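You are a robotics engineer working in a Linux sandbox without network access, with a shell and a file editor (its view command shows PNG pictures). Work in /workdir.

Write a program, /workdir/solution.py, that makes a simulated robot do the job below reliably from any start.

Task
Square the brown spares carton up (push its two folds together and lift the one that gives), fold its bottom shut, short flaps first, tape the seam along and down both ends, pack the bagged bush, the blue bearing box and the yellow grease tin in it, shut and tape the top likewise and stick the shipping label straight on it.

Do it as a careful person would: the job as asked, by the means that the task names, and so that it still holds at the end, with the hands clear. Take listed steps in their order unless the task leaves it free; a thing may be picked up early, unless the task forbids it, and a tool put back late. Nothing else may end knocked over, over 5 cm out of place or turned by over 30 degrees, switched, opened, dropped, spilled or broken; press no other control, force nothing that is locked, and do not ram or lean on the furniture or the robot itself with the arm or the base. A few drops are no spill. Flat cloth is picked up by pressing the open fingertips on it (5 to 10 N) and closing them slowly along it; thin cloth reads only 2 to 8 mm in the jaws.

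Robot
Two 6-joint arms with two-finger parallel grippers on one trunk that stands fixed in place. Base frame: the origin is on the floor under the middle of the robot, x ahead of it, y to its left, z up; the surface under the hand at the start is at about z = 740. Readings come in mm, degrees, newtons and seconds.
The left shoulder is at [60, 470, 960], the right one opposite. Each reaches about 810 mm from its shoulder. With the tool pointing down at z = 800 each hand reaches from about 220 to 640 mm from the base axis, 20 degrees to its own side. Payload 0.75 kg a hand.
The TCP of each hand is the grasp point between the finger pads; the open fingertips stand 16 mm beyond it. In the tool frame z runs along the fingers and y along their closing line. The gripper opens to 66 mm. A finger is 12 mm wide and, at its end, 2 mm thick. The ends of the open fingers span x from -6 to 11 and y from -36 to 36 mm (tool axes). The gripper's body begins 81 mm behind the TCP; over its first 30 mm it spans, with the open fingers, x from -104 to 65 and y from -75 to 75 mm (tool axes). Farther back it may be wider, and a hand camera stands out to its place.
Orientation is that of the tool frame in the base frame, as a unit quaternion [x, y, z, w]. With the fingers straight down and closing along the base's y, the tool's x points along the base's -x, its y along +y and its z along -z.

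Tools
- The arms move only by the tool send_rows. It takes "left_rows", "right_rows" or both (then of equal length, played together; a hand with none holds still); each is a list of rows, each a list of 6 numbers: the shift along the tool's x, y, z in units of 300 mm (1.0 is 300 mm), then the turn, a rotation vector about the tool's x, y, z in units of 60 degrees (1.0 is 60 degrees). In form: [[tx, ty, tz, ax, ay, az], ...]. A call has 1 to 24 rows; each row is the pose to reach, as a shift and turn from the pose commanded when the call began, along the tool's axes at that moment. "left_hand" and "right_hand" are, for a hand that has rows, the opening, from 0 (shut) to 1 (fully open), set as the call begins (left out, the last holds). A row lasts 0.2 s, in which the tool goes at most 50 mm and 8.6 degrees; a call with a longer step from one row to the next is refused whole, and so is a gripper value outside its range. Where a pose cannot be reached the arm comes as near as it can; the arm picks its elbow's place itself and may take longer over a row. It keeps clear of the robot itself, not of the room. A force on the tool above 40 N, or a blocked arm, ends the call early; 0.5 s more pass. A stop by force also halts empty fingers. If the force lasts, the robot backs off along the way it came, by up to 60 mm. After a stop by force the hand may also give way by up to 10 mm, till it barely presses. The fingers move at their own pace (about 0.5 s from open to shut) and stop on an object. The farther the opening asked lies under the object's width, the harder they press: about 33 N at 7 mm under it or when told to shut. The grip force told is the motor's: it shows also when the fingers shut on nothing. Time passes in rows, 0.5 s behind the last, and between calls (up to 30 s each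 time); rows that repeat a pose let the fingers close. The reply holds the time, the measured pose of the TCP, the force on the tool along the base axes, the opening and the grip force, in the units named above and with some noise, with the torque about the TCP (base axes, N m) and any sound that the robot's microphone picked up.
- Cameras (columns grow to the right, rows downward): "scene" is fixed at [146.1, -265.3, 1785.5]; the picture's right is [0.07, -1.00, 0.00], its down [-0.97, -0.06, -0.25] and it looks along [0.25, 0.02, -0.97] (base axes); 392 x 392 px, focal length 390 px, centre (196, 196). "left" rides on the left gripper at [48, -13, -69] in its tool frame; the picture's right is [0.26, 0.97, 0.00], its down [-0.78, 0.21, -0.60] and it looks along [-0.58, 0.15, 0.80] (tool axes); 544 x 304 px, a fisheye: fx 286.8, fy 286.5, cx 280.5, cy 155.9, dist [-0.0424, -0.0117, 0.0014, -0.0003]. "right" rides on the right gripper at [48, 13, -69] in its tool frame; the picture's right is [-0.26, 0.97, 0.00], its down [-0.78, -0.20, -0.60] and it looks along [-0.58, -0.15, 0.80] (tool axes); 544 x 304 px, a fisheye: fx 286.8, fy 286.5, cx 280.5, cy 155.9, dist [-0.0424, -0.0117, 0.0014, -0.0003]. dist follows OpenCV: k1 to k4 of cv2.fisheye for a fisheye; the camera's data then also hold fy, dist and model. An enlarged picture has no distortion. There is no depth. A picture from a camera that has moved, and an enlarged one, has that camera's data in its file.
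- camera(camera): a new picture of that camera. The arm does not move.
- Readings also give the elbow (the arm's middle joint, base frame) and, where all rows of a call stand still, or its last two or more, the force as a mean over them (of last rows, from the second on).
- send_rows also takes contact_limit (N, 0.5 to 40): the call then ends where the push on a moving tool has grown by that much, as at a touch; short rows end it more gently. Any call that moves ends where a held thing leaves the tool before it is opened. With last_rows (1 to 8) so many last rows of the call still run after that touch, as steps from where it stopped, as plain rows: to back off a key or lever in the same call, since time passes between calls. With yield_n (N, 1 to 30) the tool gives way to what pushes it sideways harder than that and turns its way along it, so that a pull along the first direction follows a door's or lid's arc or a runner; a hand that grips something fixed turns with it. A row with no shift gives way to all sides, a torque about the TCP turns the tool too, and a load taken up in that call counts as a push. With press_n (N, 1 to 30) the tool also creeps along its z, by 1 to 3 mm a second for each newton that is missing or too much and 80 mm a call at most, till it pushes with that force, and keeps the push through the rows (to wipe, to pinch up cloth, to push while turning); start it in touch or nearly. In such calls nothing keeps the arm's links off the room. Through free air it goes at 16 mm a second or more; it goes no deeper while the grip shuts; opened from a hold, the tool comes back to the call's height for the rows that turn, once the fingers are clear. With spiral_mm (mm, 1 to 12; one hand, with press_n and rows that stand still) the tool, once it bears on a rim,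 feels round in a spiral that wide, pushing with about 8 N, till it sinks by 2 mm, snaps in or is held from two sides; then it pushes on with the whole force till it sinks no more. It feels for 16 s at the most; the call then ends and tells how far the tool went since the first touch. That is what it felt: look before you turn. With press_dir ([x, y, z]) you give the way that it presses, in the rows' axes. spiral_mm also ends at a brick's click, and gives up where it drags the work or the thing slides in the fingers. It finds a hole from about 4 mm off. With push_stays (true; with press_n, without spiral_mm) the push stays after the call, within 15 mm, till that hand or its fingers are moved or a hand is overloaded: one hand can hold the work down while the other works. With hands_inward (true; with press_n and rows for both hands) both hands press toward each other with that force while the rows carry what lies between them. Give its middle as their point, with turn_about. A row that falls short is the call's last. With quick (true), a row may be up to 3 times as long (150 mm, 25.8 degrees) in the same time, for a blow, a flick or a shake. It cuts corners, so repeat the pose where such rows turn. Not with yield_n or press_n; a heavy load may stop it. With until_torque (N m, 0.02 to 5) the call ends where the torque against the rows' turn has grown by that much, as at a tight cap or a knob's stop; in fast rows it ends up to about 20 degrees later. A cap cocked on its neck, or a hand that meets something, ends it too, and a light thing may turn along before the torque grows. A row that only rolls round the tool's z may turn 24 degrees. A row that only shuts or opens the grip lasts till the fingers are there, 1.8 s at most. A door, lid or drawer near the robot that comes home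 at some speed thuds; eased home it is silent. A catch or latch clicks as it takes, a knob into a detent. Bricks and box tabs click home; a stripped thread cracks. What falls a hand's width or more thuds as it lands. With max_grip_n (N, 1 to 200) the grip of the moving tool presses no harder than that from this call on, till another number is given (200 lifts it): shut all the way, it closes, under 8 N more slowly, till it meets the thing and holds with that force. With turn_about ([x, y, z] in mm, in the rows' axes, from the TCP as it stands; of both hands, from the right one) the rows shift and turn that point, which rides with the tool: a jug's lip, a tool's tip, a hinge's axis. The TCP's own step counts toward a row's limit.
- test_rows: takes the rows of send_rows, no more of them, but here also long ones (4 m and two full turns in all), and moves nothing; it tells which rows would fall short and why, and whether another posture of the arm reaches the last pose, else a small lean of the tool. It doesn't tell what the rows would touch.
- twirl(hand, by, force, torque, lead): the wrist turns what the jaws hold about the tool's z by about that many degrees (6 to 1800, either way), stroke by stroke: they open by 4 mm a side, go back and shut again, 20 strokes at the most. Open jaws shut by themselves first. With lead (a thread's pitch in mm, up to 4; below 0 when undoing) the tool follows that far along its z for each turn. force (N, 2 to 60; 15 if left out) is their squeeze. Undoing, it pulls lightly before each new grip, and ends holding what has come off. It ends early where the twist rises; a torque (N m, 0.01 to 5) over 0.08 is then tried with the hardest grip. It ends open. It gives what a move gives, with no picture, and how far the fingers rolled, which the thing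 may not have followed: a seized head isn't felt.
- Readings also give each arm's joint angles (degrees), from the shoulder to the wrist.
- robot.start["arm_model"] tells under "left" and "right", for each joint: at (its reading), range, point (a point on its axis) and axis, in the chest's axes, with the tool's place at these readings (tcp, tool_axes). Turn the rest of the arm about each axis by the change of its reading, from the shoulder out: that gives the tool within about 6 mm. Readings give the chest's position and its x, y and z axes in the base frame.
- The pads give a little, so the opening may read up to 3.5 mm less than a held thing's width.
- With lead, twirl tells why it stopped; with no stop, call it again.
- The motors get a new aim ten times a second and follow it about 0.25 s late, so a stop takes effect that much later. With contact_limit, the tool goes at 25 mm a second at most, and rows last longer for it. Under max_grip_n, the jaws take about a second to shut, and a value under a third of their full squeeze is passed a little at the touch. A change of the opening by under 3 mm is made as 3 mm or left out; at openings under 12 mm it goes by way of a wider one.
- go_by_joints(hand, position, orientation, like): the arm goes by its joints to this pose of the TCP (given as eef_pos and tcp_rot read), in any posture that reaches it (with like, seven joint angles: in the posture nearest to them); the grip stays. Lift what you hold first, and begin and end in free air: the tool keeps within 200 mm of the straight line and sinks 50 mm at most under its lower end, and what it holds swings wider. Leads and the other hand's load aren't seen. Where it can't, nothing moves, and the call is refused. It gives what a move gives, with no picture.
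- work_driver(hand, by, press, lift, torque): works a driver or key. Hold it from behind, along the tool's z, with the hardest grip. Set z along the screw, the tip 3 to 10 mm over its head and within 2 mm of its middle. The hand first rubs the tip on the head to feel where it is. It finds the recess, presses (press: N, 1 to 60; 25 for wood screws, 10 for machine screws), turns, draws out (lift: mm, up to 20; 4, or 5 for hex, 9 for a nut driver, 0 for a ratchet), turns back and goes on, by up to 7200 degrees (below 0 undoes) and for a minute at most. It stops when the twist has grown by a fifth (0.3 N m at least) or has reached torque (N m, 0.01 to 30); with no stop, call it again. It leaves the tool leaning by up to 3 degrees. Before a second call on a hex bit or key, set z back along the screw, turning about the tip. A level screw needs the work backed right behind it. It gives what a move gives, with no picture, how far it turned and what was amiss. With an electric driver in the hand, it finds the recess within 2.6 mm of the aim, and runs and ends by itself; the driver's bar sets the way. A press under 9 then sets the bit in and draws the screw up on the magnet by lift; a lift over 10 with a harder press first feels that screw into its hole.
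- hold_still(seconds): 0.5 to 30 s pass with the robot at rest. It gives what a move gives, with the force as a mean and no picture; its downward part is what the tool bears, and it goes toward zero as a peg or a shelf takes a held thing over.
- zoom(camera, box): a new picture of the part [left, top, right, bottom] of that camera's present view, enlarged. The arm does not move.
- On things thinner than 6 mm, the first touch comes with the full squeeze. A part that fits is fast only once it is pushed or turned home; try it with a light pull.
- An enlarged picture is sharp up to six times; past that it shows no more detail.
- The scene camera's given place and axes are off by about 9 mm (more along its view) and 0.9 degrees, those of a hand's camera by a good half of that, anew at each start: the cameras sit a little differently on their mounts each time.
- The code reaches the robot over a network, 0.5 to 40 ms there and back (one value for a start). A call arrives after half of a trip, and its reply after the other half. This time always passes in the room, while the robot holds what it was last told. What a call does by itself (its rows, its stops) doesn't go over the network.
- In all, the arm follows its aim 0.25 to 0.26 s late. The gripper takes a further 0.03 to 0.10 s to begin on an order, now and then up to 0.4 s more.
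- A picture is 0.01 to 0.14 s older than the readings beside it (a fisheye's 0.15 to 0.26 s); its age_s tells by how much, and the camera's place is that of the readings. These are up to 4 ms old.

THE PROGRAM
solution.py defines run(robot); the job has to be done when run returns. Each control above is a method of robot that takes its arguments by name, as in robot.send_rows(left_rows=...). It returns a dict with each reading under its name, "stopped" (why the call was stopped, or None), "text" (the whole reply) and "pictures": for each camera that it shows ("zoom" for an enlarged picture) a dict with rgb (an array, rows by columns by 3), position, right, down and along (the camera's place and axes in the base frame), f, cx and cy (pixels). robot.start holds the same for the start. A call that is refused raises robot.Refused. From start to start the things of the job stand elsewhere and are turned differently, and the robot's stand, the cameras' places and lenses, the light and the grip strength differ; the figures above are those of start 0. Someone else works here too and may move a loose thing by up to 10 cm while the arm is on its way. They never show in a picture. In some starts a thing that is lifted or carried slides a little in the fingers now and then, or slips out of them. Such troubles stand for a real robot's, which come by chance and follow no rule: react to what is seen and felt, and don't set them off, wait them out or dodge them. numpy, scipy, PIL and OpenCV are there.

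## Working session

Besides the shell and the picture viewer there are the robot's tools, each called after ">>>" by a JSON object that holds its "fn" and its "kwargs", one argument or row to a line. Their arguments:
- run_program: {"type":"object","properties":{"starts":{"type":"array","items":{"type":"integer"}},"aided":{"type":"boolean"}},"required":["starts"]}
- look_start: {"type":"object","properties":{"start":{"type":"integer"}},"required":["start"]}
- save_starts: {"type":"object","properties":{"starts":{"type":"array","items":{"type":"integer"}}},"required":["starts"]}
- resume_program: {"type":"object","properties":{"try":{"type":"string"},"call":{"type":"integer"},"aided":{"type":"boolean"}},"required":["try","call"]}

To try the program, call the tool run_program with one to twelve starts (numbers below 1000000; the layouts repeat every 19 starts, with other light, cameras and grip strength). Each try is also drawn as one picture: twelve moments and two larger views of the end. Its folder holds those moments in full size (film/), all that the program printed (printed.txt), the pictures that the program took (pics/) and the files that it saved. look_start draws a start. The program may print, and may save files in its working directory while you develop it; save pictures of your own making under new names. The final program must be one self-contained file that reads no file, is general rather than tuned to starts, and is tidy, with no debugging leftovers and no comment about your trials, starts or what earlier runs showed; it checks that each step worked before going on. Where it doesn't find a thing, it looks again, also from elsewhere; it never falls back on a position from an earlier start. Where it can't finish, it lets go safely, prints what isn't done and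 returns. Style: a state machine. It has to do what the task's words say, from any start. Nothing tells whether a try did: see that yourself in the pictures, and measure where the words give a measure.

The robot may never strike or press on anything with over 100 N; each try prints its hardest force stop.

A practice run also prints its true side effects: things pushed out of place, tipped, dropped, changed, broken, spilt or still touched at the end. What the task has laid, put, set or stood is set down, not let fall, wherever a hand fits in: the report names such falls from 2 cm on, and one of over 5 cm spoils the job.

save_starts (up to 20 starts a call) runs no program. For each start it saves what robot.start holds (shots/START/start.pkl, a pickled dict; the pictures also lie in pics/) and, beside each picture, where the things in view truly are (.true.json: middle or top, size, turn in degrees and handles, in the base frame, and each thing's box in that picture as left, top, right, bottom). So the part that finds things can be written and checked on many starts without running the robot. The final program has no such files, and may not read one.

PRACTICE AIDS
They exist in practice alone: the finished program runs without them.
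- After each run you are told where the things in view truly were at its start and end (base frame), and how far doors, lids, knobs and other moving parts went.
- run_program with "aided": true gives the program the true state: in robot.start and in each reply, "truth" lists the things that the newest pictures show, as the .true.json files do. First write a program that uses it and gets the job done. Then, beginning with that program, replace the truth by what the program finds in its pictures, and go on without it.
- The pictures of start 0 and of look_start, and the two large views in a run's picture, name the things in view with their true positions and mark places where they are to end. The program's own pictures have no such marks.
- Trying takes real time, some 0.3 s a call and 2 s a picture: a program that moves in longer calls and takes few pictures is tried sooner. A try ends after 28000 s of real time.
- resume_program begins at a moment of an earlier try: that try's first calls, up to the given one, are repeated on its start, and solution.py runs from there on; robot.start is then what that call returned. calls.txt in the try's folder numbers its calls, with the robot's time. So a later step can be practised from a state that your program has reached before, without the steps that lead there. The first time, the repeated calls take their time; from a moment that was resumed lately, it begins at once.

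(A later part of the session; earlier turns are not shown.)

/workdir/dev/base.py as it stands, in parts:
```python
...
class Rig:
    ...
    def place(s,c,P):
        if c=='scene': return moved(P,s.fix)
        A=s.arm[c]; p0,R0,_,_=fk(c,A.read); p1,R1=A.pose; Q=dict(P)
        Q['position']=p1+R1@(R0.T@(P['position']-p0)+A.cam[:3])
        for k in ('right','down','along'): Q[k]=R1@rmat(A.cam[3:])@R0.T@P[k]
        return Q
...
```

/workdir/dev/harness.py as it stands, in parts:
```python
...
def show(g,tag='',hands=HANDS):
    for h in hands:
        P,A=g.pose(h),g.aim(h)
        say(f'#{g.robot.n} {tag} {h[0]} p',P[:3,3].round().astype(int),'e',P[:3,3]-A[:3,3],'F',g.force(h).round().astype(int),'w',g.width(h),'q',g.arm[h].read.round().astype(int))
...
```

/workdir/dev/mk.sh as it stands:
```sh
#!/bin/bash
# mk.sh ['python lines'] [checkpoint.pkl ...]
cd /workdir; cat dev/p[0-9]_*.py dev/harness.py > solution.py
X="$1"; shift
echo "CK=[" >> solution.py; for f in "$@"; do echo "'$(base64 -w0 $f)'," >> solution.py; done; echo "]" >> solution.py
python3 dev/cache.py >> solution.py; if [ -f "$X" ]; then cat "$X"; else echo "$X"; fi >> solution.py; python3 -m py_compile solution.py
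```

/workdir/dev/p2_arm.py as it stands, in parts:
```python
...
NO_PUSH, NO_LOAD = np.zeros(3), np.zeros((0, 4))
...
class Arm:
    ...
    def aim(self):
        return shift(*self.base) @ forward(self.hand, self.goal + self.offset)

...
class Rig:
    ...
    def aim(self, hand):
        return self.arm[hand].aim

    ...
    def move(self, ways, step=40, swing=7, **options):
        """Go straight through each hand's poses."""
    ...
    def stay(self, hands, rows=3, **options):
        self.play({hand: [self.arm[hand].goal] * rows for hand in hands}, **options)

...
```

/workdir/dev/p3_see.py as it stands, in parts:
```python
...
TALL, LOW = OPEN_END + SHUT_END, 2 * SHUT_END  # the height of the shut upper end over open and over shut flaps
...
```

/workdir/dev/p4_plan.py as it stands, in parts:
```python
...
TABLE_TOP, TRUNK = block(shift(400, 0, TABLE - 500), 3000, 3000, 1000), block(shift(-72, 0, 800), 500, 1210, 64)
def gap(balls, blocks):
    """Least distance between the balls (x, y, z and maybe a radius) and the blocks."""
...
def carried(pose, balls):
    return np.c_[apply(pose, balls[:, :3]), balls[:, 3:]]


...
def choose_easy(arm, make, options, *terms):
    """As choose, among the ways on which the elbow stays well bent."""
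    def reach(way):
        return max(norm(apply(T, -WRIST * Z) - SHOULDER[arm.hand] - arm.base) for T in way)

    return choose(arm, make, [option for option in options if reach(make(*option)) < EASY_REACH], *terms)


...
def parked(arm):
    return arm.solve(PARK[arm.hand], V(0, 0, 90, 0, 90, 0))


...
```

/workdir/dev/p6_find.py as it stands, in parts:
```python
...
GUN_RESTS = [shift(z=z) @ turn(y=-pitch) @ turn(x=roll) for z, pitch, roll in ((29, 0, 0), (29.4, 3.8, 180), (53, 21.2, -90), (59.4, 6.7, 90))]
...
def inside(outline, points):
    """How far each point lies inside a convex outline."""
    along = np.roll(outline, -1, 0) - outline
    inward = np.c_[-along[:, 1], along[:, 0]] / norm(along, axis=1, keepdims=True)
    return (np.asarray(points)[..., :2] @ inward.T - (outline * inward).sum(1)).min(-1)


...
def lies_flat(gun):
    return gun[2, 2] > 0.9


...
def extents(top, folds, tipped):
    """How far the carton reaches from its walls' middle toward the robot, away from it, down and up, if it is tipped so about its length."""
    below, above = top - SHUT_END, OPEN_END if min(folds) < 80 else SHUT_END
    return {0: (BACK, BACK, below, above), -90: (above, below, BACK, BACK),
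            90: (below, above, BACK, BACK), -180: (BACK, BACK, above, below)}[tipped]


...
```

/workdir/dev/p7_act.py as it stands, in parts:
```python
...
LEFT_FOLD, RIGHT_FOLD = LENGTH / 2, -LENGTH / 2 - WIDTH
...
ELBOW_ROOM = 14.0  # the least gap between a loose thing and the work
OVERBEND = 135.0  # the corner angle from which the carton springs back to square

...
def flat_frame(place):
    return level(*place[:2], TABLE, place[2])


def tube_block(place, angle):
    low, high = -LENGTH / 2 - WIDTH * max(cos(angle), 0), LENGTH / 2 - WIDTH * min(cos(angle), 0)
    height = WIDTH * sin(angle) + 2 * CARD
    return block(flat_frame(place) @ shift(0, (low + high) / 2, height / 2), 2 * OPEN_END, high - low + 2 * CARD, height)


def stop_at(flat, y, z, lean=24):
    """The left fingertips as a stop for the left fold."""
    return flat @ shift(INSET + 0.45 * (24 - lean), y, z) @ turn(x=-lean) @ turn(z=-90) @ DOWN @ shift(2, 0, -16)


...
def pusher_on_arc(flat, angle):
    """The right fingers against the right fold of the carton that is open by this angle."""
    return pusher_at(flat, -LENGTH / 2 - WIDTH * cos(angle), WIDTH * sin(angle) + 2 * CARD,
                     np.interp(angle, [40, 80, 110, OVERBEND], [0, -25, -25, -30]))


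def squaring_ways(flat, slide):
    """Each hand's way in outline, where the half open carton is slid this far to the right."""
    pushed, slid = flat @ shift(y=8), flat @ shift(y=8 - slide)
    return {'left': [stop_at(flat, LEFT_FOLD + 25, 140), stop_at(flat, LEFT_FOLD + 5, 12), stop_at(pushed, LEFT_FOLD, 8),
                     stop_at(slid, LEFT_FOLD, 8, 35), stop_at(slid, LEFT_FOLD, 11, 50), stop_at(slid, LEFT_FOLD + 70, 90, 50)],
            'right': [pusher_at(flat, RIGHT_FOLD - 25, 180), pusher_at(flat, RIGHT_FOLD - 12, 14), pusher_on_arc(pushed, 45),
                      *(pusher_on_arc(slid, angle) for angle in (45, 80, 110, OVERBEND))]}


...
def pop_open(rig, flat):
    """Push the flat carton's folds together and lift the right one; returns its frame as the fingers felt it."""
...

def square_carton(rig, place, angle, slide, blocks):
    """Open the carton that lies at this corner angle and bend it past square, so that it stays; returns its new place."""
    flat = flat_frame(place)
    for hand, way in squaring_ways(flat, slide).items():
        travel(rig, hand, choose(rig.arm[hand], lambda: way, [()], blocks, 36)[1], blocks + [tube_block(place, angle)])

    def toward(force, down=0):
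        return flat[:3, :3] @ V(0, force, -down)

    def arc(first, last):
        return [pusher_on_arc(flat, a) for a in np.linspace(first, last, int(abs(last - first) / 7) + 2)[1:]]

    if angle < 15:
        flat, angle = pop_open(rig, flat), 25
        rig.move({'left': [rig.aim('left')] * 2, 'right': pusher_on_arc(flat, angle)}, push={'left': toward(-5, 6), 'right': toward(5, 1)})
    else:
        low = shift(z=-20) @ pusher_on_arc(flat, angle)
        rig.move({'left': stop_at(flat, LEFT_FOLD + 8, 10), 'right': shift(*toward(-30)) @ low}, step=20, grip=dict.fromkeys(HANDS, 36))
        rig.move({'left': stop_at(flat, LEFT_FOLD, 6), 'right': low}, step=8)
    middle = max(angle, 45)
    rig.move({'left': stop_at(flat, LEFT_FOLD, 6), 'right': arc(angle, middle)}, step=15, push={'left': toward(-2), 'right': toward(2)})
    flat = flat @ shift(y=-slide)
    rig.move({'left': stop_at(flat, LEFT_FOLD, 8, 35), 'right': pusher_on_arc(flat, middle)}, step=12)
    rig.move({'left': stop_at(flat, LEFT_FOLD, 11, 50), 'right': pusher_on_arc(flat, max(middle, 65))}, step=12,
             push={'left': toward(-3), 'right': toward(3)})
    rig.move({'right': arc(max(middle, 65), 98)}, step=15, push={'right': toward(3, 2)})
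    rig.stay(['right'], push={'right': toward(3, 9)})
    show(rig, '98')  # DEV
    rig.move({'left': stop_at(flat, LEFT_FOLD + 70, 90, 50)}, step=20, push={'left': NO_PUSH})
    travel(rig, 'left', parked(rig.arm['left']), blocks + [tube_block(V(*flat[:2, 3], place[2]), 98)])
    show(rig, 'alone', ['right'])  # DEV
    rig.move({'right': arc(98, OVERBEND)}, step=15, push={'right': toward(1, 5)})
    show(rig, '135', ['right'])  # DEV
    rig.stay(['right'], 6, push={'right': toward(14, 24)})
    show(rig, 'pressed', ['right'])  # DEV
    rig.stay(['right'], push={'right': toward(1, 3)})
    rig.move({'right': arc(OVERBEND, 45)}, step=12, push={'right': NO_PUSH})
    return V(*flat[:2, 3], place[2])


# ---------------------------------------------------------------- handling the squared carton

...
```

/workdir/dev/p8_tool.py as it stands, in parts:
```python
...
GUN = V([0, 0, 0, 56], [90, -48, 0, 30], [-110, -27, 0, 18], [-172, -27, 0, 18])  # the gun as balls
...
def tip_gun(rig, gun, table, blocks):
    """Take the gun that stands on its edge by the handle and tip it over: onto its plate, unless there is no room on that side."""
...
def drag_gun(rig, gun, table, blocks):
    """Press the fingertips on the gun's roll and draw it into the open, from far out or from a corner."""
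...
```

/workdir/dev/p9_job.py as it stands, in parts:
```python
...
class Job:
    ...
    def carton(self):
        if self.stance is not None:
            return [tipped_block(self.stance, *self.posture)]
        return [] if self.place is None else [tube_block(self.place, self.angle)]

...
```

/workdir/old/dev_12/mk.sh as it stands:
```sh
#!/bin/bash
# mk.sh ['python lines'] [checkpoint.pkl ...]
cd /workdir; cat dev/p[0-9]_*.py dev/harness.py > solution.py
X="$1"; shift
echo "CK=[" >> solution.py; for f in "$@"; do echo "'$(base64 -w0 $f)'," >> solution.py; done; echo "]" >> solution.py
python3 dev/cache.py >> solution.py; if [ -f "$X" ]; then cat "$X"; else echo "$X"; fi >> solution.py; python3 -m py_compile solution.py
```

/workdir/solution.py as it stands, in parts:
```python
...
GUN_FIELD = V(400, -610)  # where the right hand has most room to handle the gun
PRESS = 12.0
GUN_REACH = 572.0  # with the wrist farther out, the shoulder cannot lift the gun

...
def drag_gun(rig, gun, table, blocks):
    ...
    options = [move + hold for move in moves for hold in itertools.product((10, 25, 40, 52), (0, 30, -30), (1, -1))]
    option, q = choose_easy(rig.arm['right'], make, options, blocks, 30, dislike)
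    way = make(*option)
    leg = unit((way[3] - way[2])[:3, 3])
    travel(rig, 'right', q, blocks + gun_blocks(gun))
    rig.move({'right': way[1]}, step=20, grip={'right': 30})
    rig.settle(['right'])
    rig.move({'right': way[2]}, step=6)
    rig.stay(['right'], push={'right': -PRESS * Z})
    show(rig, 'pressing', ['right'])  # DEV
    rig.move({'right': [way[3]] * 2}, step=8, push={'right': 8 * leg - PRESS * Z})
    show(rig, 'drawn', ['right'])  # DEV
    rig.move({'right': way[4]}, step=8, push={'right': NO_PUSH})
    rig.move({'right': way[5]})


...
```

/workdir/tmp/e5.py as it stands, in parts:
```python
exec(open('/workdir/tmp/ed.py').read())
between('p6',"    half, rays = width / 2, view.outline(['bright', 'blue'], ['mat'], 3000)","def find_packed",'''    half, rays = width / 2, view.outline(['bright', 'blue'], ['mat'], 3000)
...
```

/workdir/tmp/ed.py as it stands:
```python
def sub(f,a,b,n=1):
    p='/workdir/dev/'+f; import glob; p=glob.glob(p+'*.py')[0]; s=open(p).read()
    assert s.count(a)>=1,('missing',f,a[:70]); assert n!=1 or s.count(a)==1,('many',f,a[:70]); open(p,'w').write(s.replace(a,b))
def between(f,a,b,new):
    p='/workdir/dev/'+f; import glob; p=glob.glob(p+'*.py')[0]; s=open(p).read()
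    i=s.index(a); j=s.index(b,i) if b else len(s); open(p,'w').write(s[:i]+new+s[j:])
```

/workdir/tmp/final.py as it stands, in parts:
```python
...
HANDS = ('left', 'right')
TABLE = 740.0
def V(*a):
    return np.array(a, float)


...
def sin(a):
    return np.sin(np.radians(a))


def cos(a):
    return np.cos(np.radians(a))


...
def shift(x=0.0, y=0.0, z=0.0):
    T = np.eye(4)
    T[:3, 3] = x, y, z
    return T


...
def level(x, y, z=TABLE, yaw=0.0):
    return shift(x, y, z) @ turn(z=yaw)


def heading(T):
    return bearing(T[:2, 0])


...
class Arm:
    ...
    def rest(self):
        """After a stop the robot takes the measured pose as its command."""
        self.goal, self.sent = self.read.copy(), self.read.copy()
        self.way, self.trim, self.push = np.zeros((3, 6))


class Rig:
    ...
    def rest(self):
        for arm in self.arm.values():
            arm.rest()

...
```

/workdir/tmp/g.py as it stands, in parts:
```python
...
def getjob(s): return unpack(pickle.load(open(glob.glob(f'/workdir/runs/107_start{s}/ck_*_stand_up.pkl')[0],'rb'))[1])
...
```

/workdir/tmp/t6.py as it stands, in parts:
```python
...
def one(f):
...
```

```bash
cd /workdir; cat $(ls -d runs/108*)/log.txt | grep -v "rest \|look_from\|stance err" | cut -c1-200
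```

```text
resumed place_gun 500 3.6
== place_gun #500 t 0
   STANCE [ 407.9 -171.5] 38.5 share 0.73 400  
   TRUTH  carton@[ 333 -213  876] y-51.0 t90
   GUN fallen [ 611. -511.] 103 [ 0.4 -0.9  0. ] true tilt 90 handle err [-7.3 -4.8 -1.3]
NUDGE [ 610.5 -511. ] 103 [ 0.4 -0.9  0. ] -> [ 526.9 -654.7] 9
CHOSE right drag_gun.make [200. 140.  25.  30.   1.] [-10.  26.  77.  19.  56. -38.]
#513 pressing r p [ 608 -511  863] e [ 0.7  2.1 -1. ] F [ 0  1 15] w 29.8 q [-10  32  85  23  42 -44]
#514 drawn r p [ 461 -567  850] e [-14.3  -5.8 -13.5] F [ 3 -1 -1] w 29.6 q [-22  15 116  31  36 -64]
== place_gun #516 t 540
   STANCE [ 401.9 -163.9] 38.5 share 0.79 400  
   TRUTH  carton@[ 333 -213  876] y-51.0 t90
   GUN fallen [ 568. -517.] 114 [ 0.1  0.  -1. ] true tilt 176 handle err [-5.4 -6.6 -0.3]
NUDGE [ 568.  -516.9] 114 [ 0.1  0.  -1. ] -> [ 526.9 -654.7] 9
CHOSE right drag_gun.make [200. 140.  10.   0.   1.] [-6. 28. 81.  2. 60.  4.]
#529 pressing r p [ 569 -514  815] e [1.3 2.9 2.2] F [ 2  1 18] w 29.8 q [-5 35 87  2 46  5]
#530 drawn r p [ 434 -566  815] e [-2.6 -1.2  2.8] F [ 7  1 15] w 30.0 q [-16  17 119   5  32  -8]
== place_gun #532 t 568
   STANCE [ 406.7 -170. ] 38.5 share 0.74 400  
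   TRUTH  carton@[ 333 -213  876] y-51.0 t90 pe gun@[ 449 -600  767] y124.0 t176
   GUN fallen [ 431. -569.] 123 [ 0.1  0.  -1. ] true tilt 176 handle err [-7.2 -6.7 -0.3]
NUDGE [ 430.8 -569.1] 123 [ 0.1  0.  -1. ] -> [ 526.9 -654.7] 9
CHOSE right drag_gun.make [100.  60.  10.   0.   1.] [-15.   6. 114.   2.  48.   4.]
#545 pressing r p [ 431 -568  815] e [0.5 1.  2.3] F [-2  0 23] w 29.8 q [-15  17 120   2  31   4]
#546 drawn r p [ 418 -506  815] e [-2.2  4.4  2.8] F [ 1 -4 13] w 29.8 q [ -5  14 125  -1  30  16]
== place_gun #548 t 590
   STANCE [ 407.9 -171.4] 38.5 share 0.73 400  
   TRUTH  carton@[ 333 -213  876] y-51.0 t90 pe gun@[ 436 -538  767] y125.0 t176
   GUN fallen [ 419. -506.] 124 [ 0.1  0.  -1. ] true tilt 176 handle err [-5.4 -4.8 -0.3]
NUDGE [ 419.  -506.3] 124 [ 0.1  0.  -1. ] -> [ 526.9 -654.7] 9
CHOSE right drag_gun.make [280.  60.  10.   0.   1.] [ -6.   2. 119.   2.  47.   4.]
#560 pressing r p [ 420 -505  815] e [0.5 1.6 2.6] F [-4  1 26] w 29.8 q [ -6  14 125   2  30   4]
#561 drawn r p [ 431 -568  815] e [ 1.8 -3.   2.3] F [-3  6 18] w 30.2 q [-16  17 120   5  32  -8]
== place_gun #563 t 611
   STANCE [ 407.1 -170.5] 38.4 share 0.75 400  
   TRUTH  carton@[ 333 -213  876] y-51.0 t90 pe gun@[ 450 -605  767] y126.0 t176
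   GUN fallen [ 431. -574.] 125 [ 0.1  0.  -1. ] true tilt 176 handle err [-7.  -6.4 -0.3]
NUDGE [ 430.5 -574.2] 125 [ 0.1  0.  -1. ] -> [ 526.9 -654.7] 9
CHOSE right drag_gun.make [100.  60.  10.   0.   1.] [-16.   6. 114.   2.  48.   4.]
#575 pressing r p [ 431 -573  815] e [0.6 1.1 2.1] F [ 1  0 22] w 29.8 q [-16  17 120   2  32   4]
#576 drawn r p [ 418 -510  815] e [-2.   5.3  2.7] F [ 4 -5 12] w 29.8 q [ -6  14 125  -1  30  16]
== place_gun #578 t 631
   STANCE [ 401.7 -163.8] 38.6 share 0.78 400  
   TRUTH  carton@[ 333 -213  876] y-51.0 t90 pe gun@[ 434 -540  769] y125.0 t180
   GUN fallen [ 415. -508.] 126 [ 0.1  0.  -1. ] true tilt 180 handle err [-4.9 -4.6 -7.3]
NUDGE [ 414.7 -508.3] 126 [ 0.1  0.  -1. ] -> [ 526.9 -654.7] 9
CHOSE right drag_gun.make [280.  60.  10.   0.   1.] [ -7.   2. 120.   2.  47.   4.]
#590 pressing r p [ 416 -508  815] e [0.8 0.4 2.4] F [-2  0 25] w 29.8 q [ -6  13 126   2  29   4]
#591 drawn r p [ 428 -570  815] e [ 2.6 -2.6  2.6] F [-1  5 17] w 30.4 q [-16  16 121   5  32  -8]
== place_gun #593 t 655
   STANCE [ 407.3 -170.6] 38.5 share 0.74 400  
   TRUTH  carton@[ 333 -213  876] y-51.0 t90 pe gun@[ 447 -605  767] y125.0 t176
   GUN fallen [ 429. -574.] 124 [ 0.1  0.  -1. ] true tilt 176 handle err [-6.3 -6.9 -0.3]
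NUDGE [ 428.6 -574.2] 124 [ 0.1  0.  -1. ] -> [ 526.9 -654.7] 9
CHOSE right drag_gun.make [100.  60.  10.   0.   1.] [-16.   6. 115.   2.  48.   4.]
#605 pressing r p [ 430 -573  815] e [1.5 0.9 2. ] F [-2  0 26] w 29.8 q [-16  17 120   2  32   4]
#606 drawn r p [ 417 -511  815] e [-1.3  4.1  2.9] F [ 2 -5 13] w 30.0 q [ -6  14 125  -1  30  16]
== place_gun #608 t 675
   STANCE [ 407.8 -171.3] 38.5 share 0.70 400  
   TRUTH  carton@[ 333 -213  876] y-51.0 t90 pe gun@[ 435 -544  767] y125.0 t176
   GUN fallen [ 418. -512.] 124 [ 0.1  0.  -1. ] true tilt 176 handle err [-6.3 -5.6 -0.3]
NUDGE [ 417.6 -511.9] 124 [ 0.1  0.  -1. ] -> [ 526.9 -654.7] 9
CHOSE right drag_gun.make [280.  60.  10.   0.   1.] [ -7.   2. 120.   2.  47.   4.]
#620 pressing r p [ 418 -511  815] e [0.5 1.2 2.2] F [-1  0 23] w 29.8 q [ -7  14 125   2  30   4]
#621 drawn r p [ 430 -574  815] e [ 2.3 -2.7  2.4] F [-4  6 16] w 30.4 q [-17  17 120   5  32  -7]
== place_gun #623 t 696
   STANCE [ 407.  -170.4] 38.5 share 0.74 400  
   TRUTH  carton@[ 333 -213  876] y-51.0 t90 pe gun@[ 448 -610  767] y125.0 t176
   GUN fallen [ 429. -579.] 124 [ 0.1  0.  -1. ] true tilt 176 handle err [-7.  -6.4 -0.3]
NUDGE [ 428.9 -579.3] 124 [ 0.1  0.  -1. ] -> [ 526.9 -654.7] 9
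CHOSE right drag_gun.make [100.  60.  10.   0.   1.] [-17.   6. 114.   2.  48.   4.]
#635 pressing r p [ 431 -578  815] e [1.7 1.6 2.5] F [-1  0 22] w 29.8 q [-17  17 120   2  32   4]
#636 drawn r p [ 418 -515  816] e [-0.7  5.2  3.1] F [ 2 -4 11] w 29.8 q [ -7  14 125  -1  30  16]
== place_gun #638 t 716
   STANCE [ 407.9 -171.5] 38.4 share 0.71 400  
   TRUTH  carton@[ 333 -213  876] y-51.0 t90 pe gun@[ 433 -547  767] y124.0 t176
   GUN fallen [ 416. -516.] 124 [ 0.1  0.  -1. ] true tilt 176 handle err [-3.9 -6.4 -0.3]
NUDGE [ 416.5 -516.5] 124 [ 0.1  0.  -1. ] -> [ 526.9 -654.7] 9
CHOSE right drag_gun.make [280.  60.  10.   0.   1.] [ -8.   2. 120.   2.  47.   4.]
#655 pressing r p [ 417 -514  815] e [0.5 2.2 2.4] F [ 1  0 23] w 29.8 q [ -8  14 126   2  30   4]
#656 drawn r p [ 428 -580  815] e [ 1.  -4.7  2.4] F [-2  6 15] w 30.4 q [-18  17 120   5  32  -8]
== place_gun #658 t 744
   STANCE [ 407.  -170.4] 38.5 share 0.73 400  
   TRUTH  carton@[ 333 -213  876] y-51.0 t90 pe gun@[ 445 -615  767] y123.0 t176
   GUN fallen [ 427. -584.] 122 [ 0.1  0.  -1. ] true tilt 176 handle err [-7.3 -6.8 -0.3]
NUDGE [ 427.1 -583.7] 122 [ 0.1  0.  -1. ] -> [ 526.9 -654.7] 9
CHOSE right drag_gun.make [100.  60.  10.   0.   1.] [-18.   6. 114.   2.  48.   4.]
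#670 pressing r p [ 428 -582  815] e [0.9 1.6 2.3] F [-2  1 21] w 29.8 q [-17  17 120   3  32   4]
#671 drawn r p [ 417 -520  816] e [-0.1  4.8  3.1] F [ 3 -5 14] w 29.8 q [ -7  14 125  -1  30  16]
== place_gun #673 t 764
   STANCE [ 407.1 -170.5] 38.5 share 0.73 400  
   TRUTH  carton@[ 333 -213  876] y-51.0 t90 pe gun@[ 432 -553  767] y123.0 t176
   GUN fallen [ 415. -520.] 122 [ 0.1  0.  -1. ] true tilt 176 handle err [-5.6 -4.6 -0.3]
NUDGE [ 415.  -520.4] 122 [ 0.1  0.  -1. ] -> [ 526.9 -654.7] 9
CHOSE right drag_gun.make [280.  60.  10.   0.   1.] [ -8.   2. 120.   2.  47.   4.]
#686 pressing r p [ 419 -518  815] e [3.4 2.  2.7] F [ 1  1 23] w 29.8 q [ -8  14 125   2  29   4]
#687 drawn r p [ 429 -583  815] e [ 3.8 -3.1  2.3] F [-3  6 16] w 30.2 q [-18  17 120   5  32  -7]
== place_gun #689 t 786
   STANCE [ 407.3 -170.8] 38.5 share 0.73 400 TIPPED -180 
   TRUTH  carton@[ 333 -213  876] y-51.0 t90 pe gun@[ 443 -621  767] y124.0 t176
   GUN fallen [ 425. -590.] 123 [ 0.1  0.  -1. ] true tilt 176 handle err [-6.9 -6.5 -0.3]
NUDGE [ 424.8 -589.7] 123 [ 0.1  0.  -1. ] -> [ 526.9 -654.7] 9
CHOSE right drag_gun.make [100.  60.  10.   0.   1.] [-18.   6. 114.   2.  48.   4.]
#702 pressing r p [ 425 -589  815] e [0.4 0.7 2. ] F [ 1  1 18] w 29.8 q [-18  17 120   2  31   5]
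#703 drawn r p [ 414 -526  815] e [-0.9  5.1  2.7] F [ 2 -4 13] w 30.2 q [ -8  13 126  -1  30  16]
== place_gun #705 t 807
   STANCE [ 407.3 -170.8] 38.5 share 0.76 400 TIPPED -180 
   TRUTH  carton@[ 333 -213  876] y-51.0 t90 pe gun@[ 428 -557  767] y124.0 t176
   GUN fallen [ 410. -524.] 123 [ 0.1  0.  -1. ] true tilt 176 handle err [-6.  -4.8 -0.3]
NUDGE [ 410.2 -524.1] 123 [ 0.1  0.  -1. ] -> [ 526.9 -654.7] 9
CHOSE right drag_gun.make [300.  60.  10. -30.   1.] [ -6.   2. 120.  -5.  49.  41.]
#718 pressing r p [ 412 -525  815] e [ 1.6 -0.3  2.4] F [-5  0 28] w 30.0 q [ -6  14 125  -9  31  46]
#719 drawn r p [ 444 -579  815] e [ 4.1 -2.4  2.4] F [-4  7 16] w 29.4 q [-14  19 116  -6  34  36]
== place_gun #721 t 828
   STANCE [ 407.3 -170.9] 38.4 share 0.81 400 TIPPED -180 
   TRUTH  carton@[ 333 -213  876] y-51.0 t90 pe gun@[ 461 -612  767] y127.0 t176
   GUN fallen [ 441. -582.] 126 [ 0.1  0.  -1. ] true tilt 176 handle err [-7.4 -6.8 -0.3]
NUDGE [ 440.9 -581.6] 126 [ 0.1  0.  -1. ] -> [ 526.9 -654.7] 9
CHOSE right drag_gun.make [100.  60.  10.   0.   1.] [-17.   8. 111.   2.  49.   4.]
#733 pressing r p [ 442 -580  815] e [1.3 1.8 2. ] F [ 1  1 20] w 29.8 q [-16  19 117   2  33   4]
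#734 drawn r p [ 429 -517  815] e [-1.2  5.7  2.9] F [ 2 -5 11] w 29.8 q [ -7  15 122  -1  31  16]
== place_gun #736 t 848
   STANCE [ 407.3 -170.8] 38.5 share 0.78 400 TIPPED -180 
   TRUTH  carton@[ 333 -213  876] y-51.0 t90 pe gun@[ 449 -551  767] y127.0 t176
   GUN fallen [ 430. -519.] 126 [ 0.1  0.  -1. ] true tilt 176 handle err [-5.5 -5.9 -0.3]
NUDGE [ 430.  -519.1] 126 [ 0.1  0.  -1. ] -> [ 526.9 -654.7] 9
CHOSE right drag_gun.make [260.  60.  10.   0.   1.] [ -8.   4. 117.   2.  48.   4.]
#748 pressing r p [ 431 -517  815] e [1.3 2.  2.6] F [-2  1 25] w 29.8 q [ -8  15 122   2  31   4]
#749 drawn r p [ 420 -582  815] e [ 0.2 -3.9  2.1] F [-1  5 20] w 30.0 q [-19  16 122   6  31  -9]
== place_gun #751 t 869
   STANCE [ 407.3 -170.8] 38.5 share 0.80 400 TIPPED -180 
   TRUTH  carton@[ 333 -213  876] y-51.0 t90 pe gun@[ 439 -619  767] y129.0 t176
   GUN fallen [ 417. -589.] 128 [ 0.1  0.  -1. ] true tilt 176 handle err [-7.6 -6.4 -0.3]
NUDGE [ 417.3 -588.8] 128 [ 0.1  0.  -1. ] -> [ 526.9 -654.7] 9
CHOSE right drag_gun.make [80. 60. 10.  0.  1.] [-19.   5. 116.   2.  48.   4.]
#765 pressing r p [ 420 -587  815] e [2.5 2.  2.1] F [ 2  1 20] w 29.8 q [-18  16 121   2  31   4]
#766 drawn r p [ 429 -525  815] e [1.4 4.3 2.8] F [ 1 -4 15] w 29.8 q [ -8  15 122  -1  31  16]
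== place_gun #768 t 891
   STANCE [ 407.3 -170.8] 38.5 share 0.80 400 TIPPED -180 
   TRUTH  carton@[ 333 -213  876] y-51.0 t90 pe gun@[ 447 -554  767] y131.0 t176
   GUN fallen [ 440. -516.] 125 [ 0.1  0.  -1. ] true tilt 176 handle err [-2.7 -3.4 -0.3]
NUDGE [ 439.8 -516.3] 125 [ 0.1  0.  -1. ] -> [ 526.9 -654.7] 9
CHOSE right drag_gun.make [260.  60.  10.   0.   1.] [ -7.   6. 115.   2.  48.   4.]
#780 pressing r p [ 442 -516  815] e [2.2 0.6 2.4] F [ 0  1 22] w 29.6 q [ -7  17 120   2  32   4]
#781 drawn r p [ 430 -576  815] e [ 0.9 -0.9  2.8] F [-2  6 21] w 28.8 q [-17  17 120   5  32  -9]
== place_gun #783 t 912
   STANCE [ 407.2 -170.8] 38.5 share 0.79 400 TIPPED -180 
   TRUTH  carton@[ 333 -213  876] y-51.0 t90 pe gun@[ 437 -616  767] y130.0 t176
   GUN fallen [ 415. -587.] 129 [ 0.1  0.  -1. ] true tilt 176 handle err [-6.8 -7.  -0.3]
NUDGE [ 415.3 -586.9] 129 [ 0.1  0.  -1. ] -> [ 526.9 -654.7] 9
CHOSE right drag_gun.make [60. 60. 10.  0.  1.] [-19.   5. 117.   2.  48.   4.]
#795 pressing r p [ 417 -586  815] e [1.3 1.1 2.7] F [ 2  1 22] w 29.8 q [-18  16 122   2  31   4]
#796 drawn r p [ 449 -533  815] e [3.4 2.4 2.5] F [-4 -5 17] w 29.8 q [ -9  18 118  -1  33  16]
== place_gun #798 t 934
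   STANCE [ 407.2 -170.9] 38.4 share 0.76 400 TIPPED -180 
   TRUTH  carton@[ 333 -213  876] y-51.0 t90 pe gun@[ 470 -565  767] y129.0 t176
   GUN fallen [ 450. -534.] 128 [ 0.1  0.  -1. ] true tilt 176 handle err [-5.9 -5.4 -0.3]
NUDGE [ 450.1 -534.2] 128 [ 0.1  0.  -1. ] -> [ 526.9 -654.7] 9
CHOSE right drag_gun.make [240.  60.  10.   0.   1.] [-10.   8. 112.   2.  49.   4.]
#811 pressing r p [ 452 -533  815] e [1.6 1.5 2.6] F [ 1  2 16] w 30.0 q [ -9  18 117   2  33   5]
#812 drawn r p [ 416 -592  815] e [-4.6 -6.2  2.8] F [ 4  2 10] w 30.2 q [-20  16 122   5  32  -8]
END t 957 calls 814 ['shut and tape its bottom', 'pack the bagged bush', 'pack the blue bearing box', 'pack the yellow grease tin', 'shut and tape its top', 'stick the label on'] {}
```

```bash
cd /workdir; cat > tmp/e.py <<'EOF'
exec(open('/workdir/tmp/ed.py').read())
sub('p4','''    """As choose, among the ways on which the elbow stays well bent."""''','''    """As choose, among the ways on which the elbow stays well bent while the hand comes down."""''')
sub('p4',"- arm.base) for T in way)\n\n    return choose","- arm.base) for T in way[:3])\n\n    return choose")
EOF
python3 tmp/e.py; cat > tmp/drop.py <<'EOF'
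exec(open('/workdir/tmp/g.py').read().split("if __name__")[0])
rng=np.random.default_rng(int(sys.argv[1])); res=Counter()
class Go(Exception): pass
_choose=choose
def choose(*a):
    global LAST; LAST=_choose(*a); return LAST
def travel(rig,hand,q,blocks,_t=travel):
    class R:
        arm=rig.arm; width=lambda h:66; jump=lambda h,q:0
    _t(R,hand,q,blocks); raise Go
t0=time.time()
while time.time()-t0<50:
    s=rng.choice([215,218,219,221]); job=getjob(s); job.stance=job.work.copy(); job.top=rng.choice([TALL,LOW]); job.tipped=0; job.folds=V(95,50,95,50); goal=job.gun
    for a in job.rig.arm.values(): a.goal=a.read=parked(a)
    blocks=job.blocks('gun')+job.carton(); r=rng.integers(4)
    gun=level(rng.uniform(350,680),rng.uniform(-720,-360),TABLE,rng.choice([rng.uniform(80,160),rng.uniform(0,360)]))@GUN_RESTS[r]
    if gap(carried(gun,GUN),blocks+[TRUNK])<-10 or inside(job.table,carried(gun,GUN)).min()<0: continue
    first=gun; out='loop'
    for k in range(4):
        try:
            tip_gun(job.rig,gun,job.table,blocks) if abs(gun[2,2])<0.5 else (shift_gun if lies_flat(gun) else swing_gun)(job.rig,gun,goal,blocks)
        except Go: out='ok%d'%k; break
        except NoWay:
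            try: drag_gun(job.rig,gun,job.table,blocks)
            except Go: way,by=LAST[0][:2]; gun=shift(by*cos(way),by*sin(way))@gun
            except Trouble as e: out='nodrag'; break
        except Trouble: out='notravel'; break
    res[int(r),out]+=1
    if not out.startswith('ok'): print(s,r,out,first[:2,3].round(),round(heading(first)),'->',gun[:2,3].round(),'goal',goal[:2,3].round())
print(sorted(res.items()))
EOF
(python3 tmp/drop.py 1 > tmp/d1.txt &); sed -n 208,242p dev/p6_find.py; cat dev/dry.py | head -40; sleep 53; cat tmp/d1.txt
```

```text
            90: (below, above, BACK, BACK), -180: (BACK, BACK, above, below)}[tipped]


def find_stance(view, guess, top, folds, tipped):
    """The stance of the carton that is expected near the guess in this posture, its folds and its tipping; None if it is not seen."""
    lower, rays = OPEN if top == TALL else (90,) * 4, view.card_outline()

    def fit(start, tipping, flaps=folds, spring=6):
        seat = shift(z=extents(top, flaps, tipping)[2]) @ turn(y=tipping) @ turn(z=90)
        change, _, share = robust_fit(lambda v: view.misses(rays, start @ level(*v[:2], 0, v[2]) @ seat,
                                                            panels(90 + v[3], flaps + v[4:], lower)),
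                                      (25, 25, 10, 3, *np.where(np.less(flaps, 45), spring, 0.01)), 30)
        return share - 0.07 * (tipping != tipped or flaps is not folds), start @ level(*change[:2], 0, change[2]), flaps, tipping

    if len(rays) < 100:
        return None
    fits = [fit(guess, tipped)]
    if fits[0][0] < 0.92 and min(folds[::2]) > 80:  # the long flaps may have sprung up, or stayed down
        fits += [fit(guess, tipped, V(folds[0], fold, folds[2], fold), 15) for fold in (30, 90)]
    best = max(entry[0] for entry in fits)
    if best < 0.7:
        fits += [fit(guess @ level(70 * cos(a), 70 * sin(a), 0, yaw), tipped) for a in range(0, 360, 60) for yaw in (-15, 15)]
    if best < 0.92:
        postures = {0, -90} if extents(top, folds, 0)[2] == extents(top, folds, 0)[3] else {0, -90, -180, 90}
        fits += [fit(guess @ shift(x), other) for other in postures - {tipped} for x in (0, -50, 50)]
    share, stance, flaps, tipping = max(fits, key=lambda entry: entry[0])
    say('   STANCE', stance[:2, 3], round(heading(stance), 1), 'share %.2f' % share, len(rays), 'TIPPED %d' % tipping if tipping else '', '' if flaps is folds else flaps)  # DEV
    return (stance, flaps, tipping) if share > (0.5 if tipping == tipped else 0.65) else None


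def taped(view, frame, length):
    """The share of a line along the frame's x axis that is yellower than the card beside it; a dark finger may hide a little of it."""
    points = grid(frame, length, 120, 4)
    red, yellow = view.sample(view.image[..., 0], points), view.sample(np.log(view.image[..., 0] / view.image[..., 2]), points)
    shown = np.median(red[:, 12:19], axis=1) > 0.5 * np.median(red)
# dry.py start[,start..] [v] : solution.py against a kinematic mock and a make-believe world
import sys,pickle,os,numpy as np,json
os.environ['OMP_NUM_THREADS']='1'
def go(S,verbose):
    os.makedirs(f'/workdir/tmp/dry{S}',exist_ok=True); os.chdir(f'/workdir/tmp/dry{S}')
    ns={'__name__':'x'}; exec(compile(open('/workdir/solution.py').read(),'solution.py','exec'),ns); globals().update({k:v for k,v in ns.items() if k!='__name__'})
    st=pickle.load(open(f'/workdir/shots/{S}/start.pkl','rb')); T=pickle.load(open('/workdir/dev/layouts.pkl','rb'))[S]
    c=T['brown spares carton']; W=dict(place=V(*c['centre'][:2],c['yaw']+90))
    def rel(n,d,yaw): return T.get(n) or dict(centre=[W['place'][0]+d[0],W['place'][1]+d[1]],yaw=yaw)
    g=rel('red tape gun',(29,-421),10); W['gun']=level(*g['centre'][:2],GUN_LEVEL,g['yaw'])@shift(38,10)
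    l=T['shipping label']; Lb=level(*l['centre'],l['yaw']+90)
    lf=rel('carton leaflet',(389,-105),-90); LF=level(*lf['centre'][:2],TABLE,lf['yaw']+90)
    for n in ITEMS: W[n]=level(*T[n]['centre'][:2],TABLE,wrap(T[n]['yaw'],90)*(n==BOX))
    class Mock:
        class Refused(Exception): pass
        def __init__(s): s.start=st; s.t=0; s.q={h:np.delete(V(*st[h+'_joint angles']),2) for h in HANDS}; s.n=0; s.w={h:66 for h in HANDS}
        def rep(s,**k):
            r={'t':s.t,'stopped':None,'text':'','pictures':dict(st['pictures'],zoom=st['pictures']['scene'])}; s.n+=1
            for h in HANDS:
                r[h+'_joint angles']=np.insert(s.q[h]+sag(s.q[h]),2,0).tolist(); r[h+'_force']=[0,0,0]; r[h+'_torque']=[0,0,0]; r[h+'_grip_width']=s.w[h]; r[h+'_eef_pos']=forward(h,s.q[h])[:3,3]
            return r
        def send_rows(s,**k):
            for h in HANDS:
                if h+'_hand' in k: s.w[h]=66*k[h+'_hand']
                if h+'_rows' in k:
                    T0=forward(h,s.q[h]); n=len(k[h+'_rows'])
                    for r in k[h+'_rows']:
                        qs=inverse(h,T0@small(V(*r)*np.repeat([300,60],3)))
                        q=min(qs,key=lambda q:np.abs(q-s.q[h]).sum())
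                        if np.abs(q-s.q[h]).max()>25: ns['say']('BIG STEP',s.n,h,s.q[h].round(),q.round())
                        s.q[h]=q
            s.t+=0.2*n+0.5; return s.rep()
        def go_by_joints(s,hand,like,**k): s.q[hand]=np.delete(V(*like),2); s.t+=2.5; return s.rep()
        def __getattr__(s,k): return lambda **kw:s.rep()
    J=ns['Job']; ex=ns['expect']
    def expect(c,t):
        if any(w in t for w in('reach','clear way','no room','suits','no way')): ex(c,t)
    def drag(rig,place,goal,blocks,f=ns['drag_flat']): goal=f(rig,place,goal,blocks); W['place']=goal+V(2,-2,0.5); return goal
    def carry(s,hand,name,target,f=J.carry): f(s,hand,name,target); W[name]=target
    def release_gun(rig,gun,grip=GRIP,f=ns['release_gun']): f(rig,gun,grip); W['gun']=gun
[((0, 'ok0'), 21), ((0, 'ok1'), 6), ((0, 'ok2'), 1), ((1, 'ok0'), 22), ((1, 'ok1'), 12), ((1, 'ok2'), 4), ((2, 'ok0'), 23), ((2, 'ok1'), 7), ((2, 'ok2'), 1), ((3, 'ok0'), 24), ((3, 'ok1'), 9)]
```

```bash
cd /workdir; cat > tmp/e.py <<'EOF'
exec(open('/workdir/tmp/ed.py').read())
sub('p6',"""        postures = {0, -90} if extents(top, folds, 0)[2] == extents(top, folds, 0)[3] else {0, -90, -180, 90}
""","""        _, _, below, above = extents(top, folds, 0)  # it can stand on its head only if it has just been turned over
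        postures = {0, -90} if below == above else {0, -90, 90} if folds.any() else {0, -90, 90, -180}
""")
sub('p7',"stop_at(slid, LEFT_FOLD, 8, 35), stop_at","stop_at(slid, LEFT_FOLD, 10, 46), stop_at")
between('p7',"def square_carton(","# ---------------------------------------------------------------- handling the squared",'''def square_carton(rig, place, angle, slide, blocks):
    """Open the carton that lies at this corner angle and bend it past square, so that it stays; returns its new place.

    If it stands well open already, the right hand does without the left one."""
    flat, hands = flat_frame(place), HANDS[angle > WELL_OPEN:]
    for hand in hands:
        way = squaring_ways(flat, slide)[hand]
        travel(rig, hand, choose(rig.arm[hand], lambda: way, [()], blocks, 36)[1], blocks + [tube_block(place, angle)])

    def toward(force, down=0):
        return flat[:3, :3] @ V(0, force, -down)

    def arc(first, last):
        return [pusher_on_arc(flat, a) for a in np.linspace(first, last, int(abs(last - first) / 7) + 2)[1:]]

    if angle < 15:
        flat, angle = pop_open(rig, flat), 25
        rig.move({'left': [rig.aim('left')] * 2, 'right': pusher_on_arc(flat, angle)}, push={'left': toward(-5, 6), 'right': toward(5, 1)})
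    else:
        low = shift(z=-20) @ pusher_on_arc(flat, angle)
        for poses, step in (((stop_at(flat, LEFT_FOLD + 8, 10), shift(*toward(-30)) @ low), 20), ((stop_at(flat, LEFT_FOLD, 6), low), 8)):
            rig.move(dict(zip(hands, poses[-len(hands):])), step=step, grip=dict.fromkeys(hands, 36))
    if 'left' in hands:
        middle = max(angle, 45)
        rig.move({'left': stop_at(flat, LEFT_FOLD, 6), 'right': arc(angle, middle)}, step=15, push={'left': toward(-2), 'right': toward(2)})
        flat, angle = flat @ shift(y=-slide), 65
        rig.move({'left': stop_at(flat, LEFT_FOLD, 10, 46), 'right': pusher_on_arc(flat, middle)}, step=8, swing=4)
        show(rig, 'slid', ['left'])  # DEV
        rig.move({'left': stop_at(flat, LEFT_FOLD, 11, 50), 'right': pusher_on_arc(flat, angle)}, step=12,
                 push={'left': toward(-3), 'right': toward(3)})
    rig.move({'right': arc(angle, 98)}, step=15, push={'right': toward(3, 2)})
    rig.stay(['right'], push={'right': toward(3, 9)})
    show(rig, '98')  # DEV
    if 'left' in hands:
        rig.move({'left': stop_at(flat, LEFT_FOLD + 70, 90, 50)}, step=20, push={'left': NO_PUSH})
        travel(rig, 'left', parked(rig.arm['left']), blocks + [tube_block(V(*flat[:2, 3], place[2]), 98)])
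    show(rig, 'alone', ['right'])  # DEV
    rig.move({'right': arc(98, OVERBEND)}, step=15, push={'right': toward(1, 5)})
    show(rig, '135', ['right'])  # DEV
    rig.stay(['right'], 6, push={'right': toward(14, 24)})
    show(rig, 'pressed', ['right'])  # DEV
    rig.stay(['right'], push={'right': toward(1, 3)})
    rig.move({'right': arc(OVERBEND, 45)}, step=12, push={'right': NO_PUSH})
    return V(*flat[:2, 3], place[2])


''')
sub('p7',"OVERBEND = 135.0","WELL_OPEN = 60.0\nOVERBEND = 135.0")
EOF
python3 tmp/e.py; sed -n '40,80p' dev/dry.py | cut -c1-220;  dev/mk.sh 'CACHE=False
STOP_AT=lambda job,name: name=="stand_up"'; (timeout 200 python3 dev/dry.py 0,1,2,3,4,5,6,7,8,9,10,11,12,13,14,15,16,17,18 > tmp/dry_out.txt 2>&1); for s in $(seq 0 18); do echo "$s $(grep '^PLAN' tmp/dry$s/log.txt | tail -1 | cut -c1-100) $(grep -c '^PLAN' tmp/dry$s/log.txt) $(grep 'slid l' tmp/dry$s/log.txt | sed 's/.* q / q /') $(grep -c TROUBLE tmp/dry$s/log.txt)"; done
```

```text
    def release_gun(rig,gun,grip=GRIP,f=ns['release_gun']): f(rig,gun,grip); W['gun']=gun
    def pop(rig,flat,f=ns['pop_open']):
        with suppress(Trouble): f(rig,flat)
        return flat@shift(y=8)
    def crease(rig,stance,*a,f=ns['crease_short_flap']): f(rig,stance,*a); W['drift']=level(4,-2,0,2.5)
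    def stance(v,guess,top,folds,tipped): return guess@W.pop("drift",np.eye(4)),folds,tipped
    def table(views):
        return V([W['edge'],-900],[W['edge']+650,-900],[W['edge']+650,max(280,*[W[n][1,3]+50 for n in ITEMS])],[W['edge'],max(280,*[W[n][1,3]+50 for n in ITEMS])])
    W['edge']=W['place'][0]-190
    ns.update(expect=expect,drag_flat=drag,release_gun=release_gun,pop_open=pop,crease_short_flap=crease,PICS=False,CACHE=False,CK=[],calibrate=lambda *a:None,find_table=table,flat_carton=lambda v:W['place'],
        find_leaflet=lambda v,l:[apply(LF,V(-96,y,0))[:2] for y in range(-220,221,20)],find_gun=lambda v,t:W['gun'],find_item=lambda v,n,*a,**k:W[n],gun_in_hand=lambda v,t,g:g,
        find_label=lambda v,f,*a:Lb if abs(f[2,3]-815)<1 else f,find_tube=lambda v,p,a:V(*p,85),find_stance=stance,find_packed=lambda v,n,s:W[n] if in_carton(W[n]) else None,spot_red=lambda v,t:apply(W['gun'],GUN_MIDDLE)
    J.carry=carry; ns['Stroke'].felt=lambda s,side:5.2
    exec(open('/workdir/dev/drypatch.py').read(),ns,dict(W=W))
    m=Mock(); ns['run'](m); ns['LOG'].close(); L=open('log.txt').read().splitlines()
    keys=('CHOSE drag','ASTRAY','LABEL plan','WHY','TROUBLE','END','PLAN','ASIDE','BIG','STANCE plan','Trace','  File','NUDGE')
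    return '\n'.join(['---- %d'%S]+[l[:200] for l in L if (verbose and not l.startswith('#')) or l.startswith(keys) or 'Error' in l])
if __name__=='__main__':
    from multiprocessing import Pool
    import io,contextlib
    Ss=list(range(19)) if sys.argv[1]=='all' else [int(s) for s in sys.argv[1].split(',')]
    sys.stdout.flush(); out=sys.stdout; sys.stdout=open(os.devnull,'w')
    with Pool(2,maxtasksperchild=1) as p:
        for r in p.starmap(go,[(S,len(sys.argv)>2) for S in Ss],1): print(r,file=out,flush=True)
0 PLAN [ 386. -213.   11.] -> [ 386. -213.   11.] 65 room, cost (9, 136) 1  q [ 61  60  63  47  18 -59] 0
1 PLAN [ 352. -247.    1.] -> [ 352. -247.    1.] 30 room, cost (28, 73) 3  q [ 60  58  66  58  24 -77] 0
2 PLAN [ 342.  -247.     0.5] -> [ 342.  -247.     0.5] 45 room, cost (25, 74) 4  q [ 62  61  62  54  24 -71] 0
3 PLAN [420. -95.   0.] -> [420. -95.   0.] 75 room, cost (25, 70) 2  q [  47   52   81   73   31 -103] 0
4 PLAN [ 344. -136.   10.] -> [ 344. -136.   10.] 120 room, cost (18, 129) 1  q [ 63  54  76  68  13 -80] 0
5 PLAN [ 420. -195.    0.] -> [ 420. -195.    0.] 75 room, cost (25, 74) 1  q [ 54  67  49  49  34 -71] 0
6 PLAN [ 370. -195.    0.] -> [ 370. -195.    0.] 75 room, cost (25, 75) 2  q [ 58  60  63  57  27 -78] 0
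7 PLAN [ 420. -145.    0.] -> [ 420. -145.    0.] 75 room, cost (25, 72) 2  q [ 51  58  68  62  31 -89] 0
8 PLAN [ 352.  -247.     0.5] -> [ 352.  -247.     0.5] 50 room, cost (26, 73) 4  q [ 61  63  58  51  26 -68] 0
9 PLAN [ 329. -169.    5.] -> [ 329. -169.    5.] 95 room, cost (8, 145) 1  q [ 63  55  75  68  17 -83] 0
10 PLAN [ 402.  -217.     0.5] -> [ 402.  -217.     0.5] 55 room, cost (23, 76) 2  q [ 56  64  56  52  31 -73] 0
11 PLAN [ 382.  -217.     1.5] -> [ 382.  -217.     1.5] 15 room, cost (31, 67) 3  q [ 55  54  75  68  25 -91] 0
12 PLAN [ 322.  -257.     1.5] -> [ 322.  -257.     1.5] 50 room, cost (7, 133) 3  q [ 65  62  61  50  22 -65] 0
13 PLAN [ 370. -145.    0.] -> [ 370. -145.    0.] 75 room, cost (25, 75) 1  q [ 55  53  79  73  26 -97] 0
14 PLAN [ 382.  -217.    -8.5] -> [ 382.  -217.    -8.5] 50 room, cost (26, 70) 3  q [ 54  66  53  53  39 -81] 0
15 PLAN [320. -45.   0.] -> [320. -45.   0.] 35 room, cost (9, 121) 3  q [  48   37  118  110   31 -145] 0
16 PLAN [ 390. -258.    3.] -> [ 370. -235.    3.] 0 room, cost (31, 145) 1  0
17  0  0
18 PLAN [ 380. -111.   10.] -> [ 380. -111.   10.] 60 room, cost (27, 96) 3  0
```

```bash
cd /workdir; cat > tmp/e.py <<'EOF'
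exec(open('/workdir/tmp/ed.py').read())
sub('p7',"HANDS[angle > WELL_OPEN:]","['right'] if angle > WELL_OPEN and not slide else HANDS")
sub('p7',"flat, angle = flat @ shift(y=-slide), 65","flat, angle = flat @ shift(y=-slide), max(middle, 65)")
sub('p7',"WELL_OPEN = 60.0\n","WELL_OPEN = 60.0  # a corner angle from which one hand can go on\n")
sub('p7',"""; returns its new place.

    If it stands well open already, the right hand does without the left one.\"\"\"""","""; returns its new place.\"\"\"""")
sub('p8',"PRESS = 12.0\n","")
sub('p8',"-PRESS * Z","-12 * Z"); sub('p8',"- PRESS * Z","- 12 * Z")
EOF
python3 tmp/e.py; dev/mk.sh 'CACHE=False'; cat > tmp/t.py <<'EOF'
exec(open('/workdir/tmp/g.py').read().split("if __name__")[0])
show=lambda *a:0
job=getjob(221); g=job.rig
class M:
    class Refused(Exception): pass
    n=0
    def __getattr__(s,k): return lambda **kw:(s.__dict__.update(n=s.n+1),{'stopped':None})[1]
g.robot=M(); g.note=lambda r:r
for ang,sl in ((69,0),(50,0),(69,45)):
    for a in g.arm.values(): a.read=parked(a); a.rest()
    try: print(square_carton(g,V(318,-302 if ang>60 and not sl else -230,3),ang,sl,job.blocks('gun')),g.robot.n)
    except Trouble as e: print('T',e)
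EOF
(timeout 60 python3 tmp/t.py &) ; timeout 80 python3 dev/dry.py 17 | grep "END\|TROUBLE\|Error\|File"; python3 dev/final.py; python3 -m py_compile solution.py; mkdir -p old/dev_15; cp dev/p[0-9]_*.py dev/harness.py solution.py old/dev_15/
```

```text
[ 318. -302.    3.] 10
T the left arm finds no clear way to do it
[ 320.4 -274.9    3. ] 26
END t 867 calls 529 [] {}
2692 lines
```

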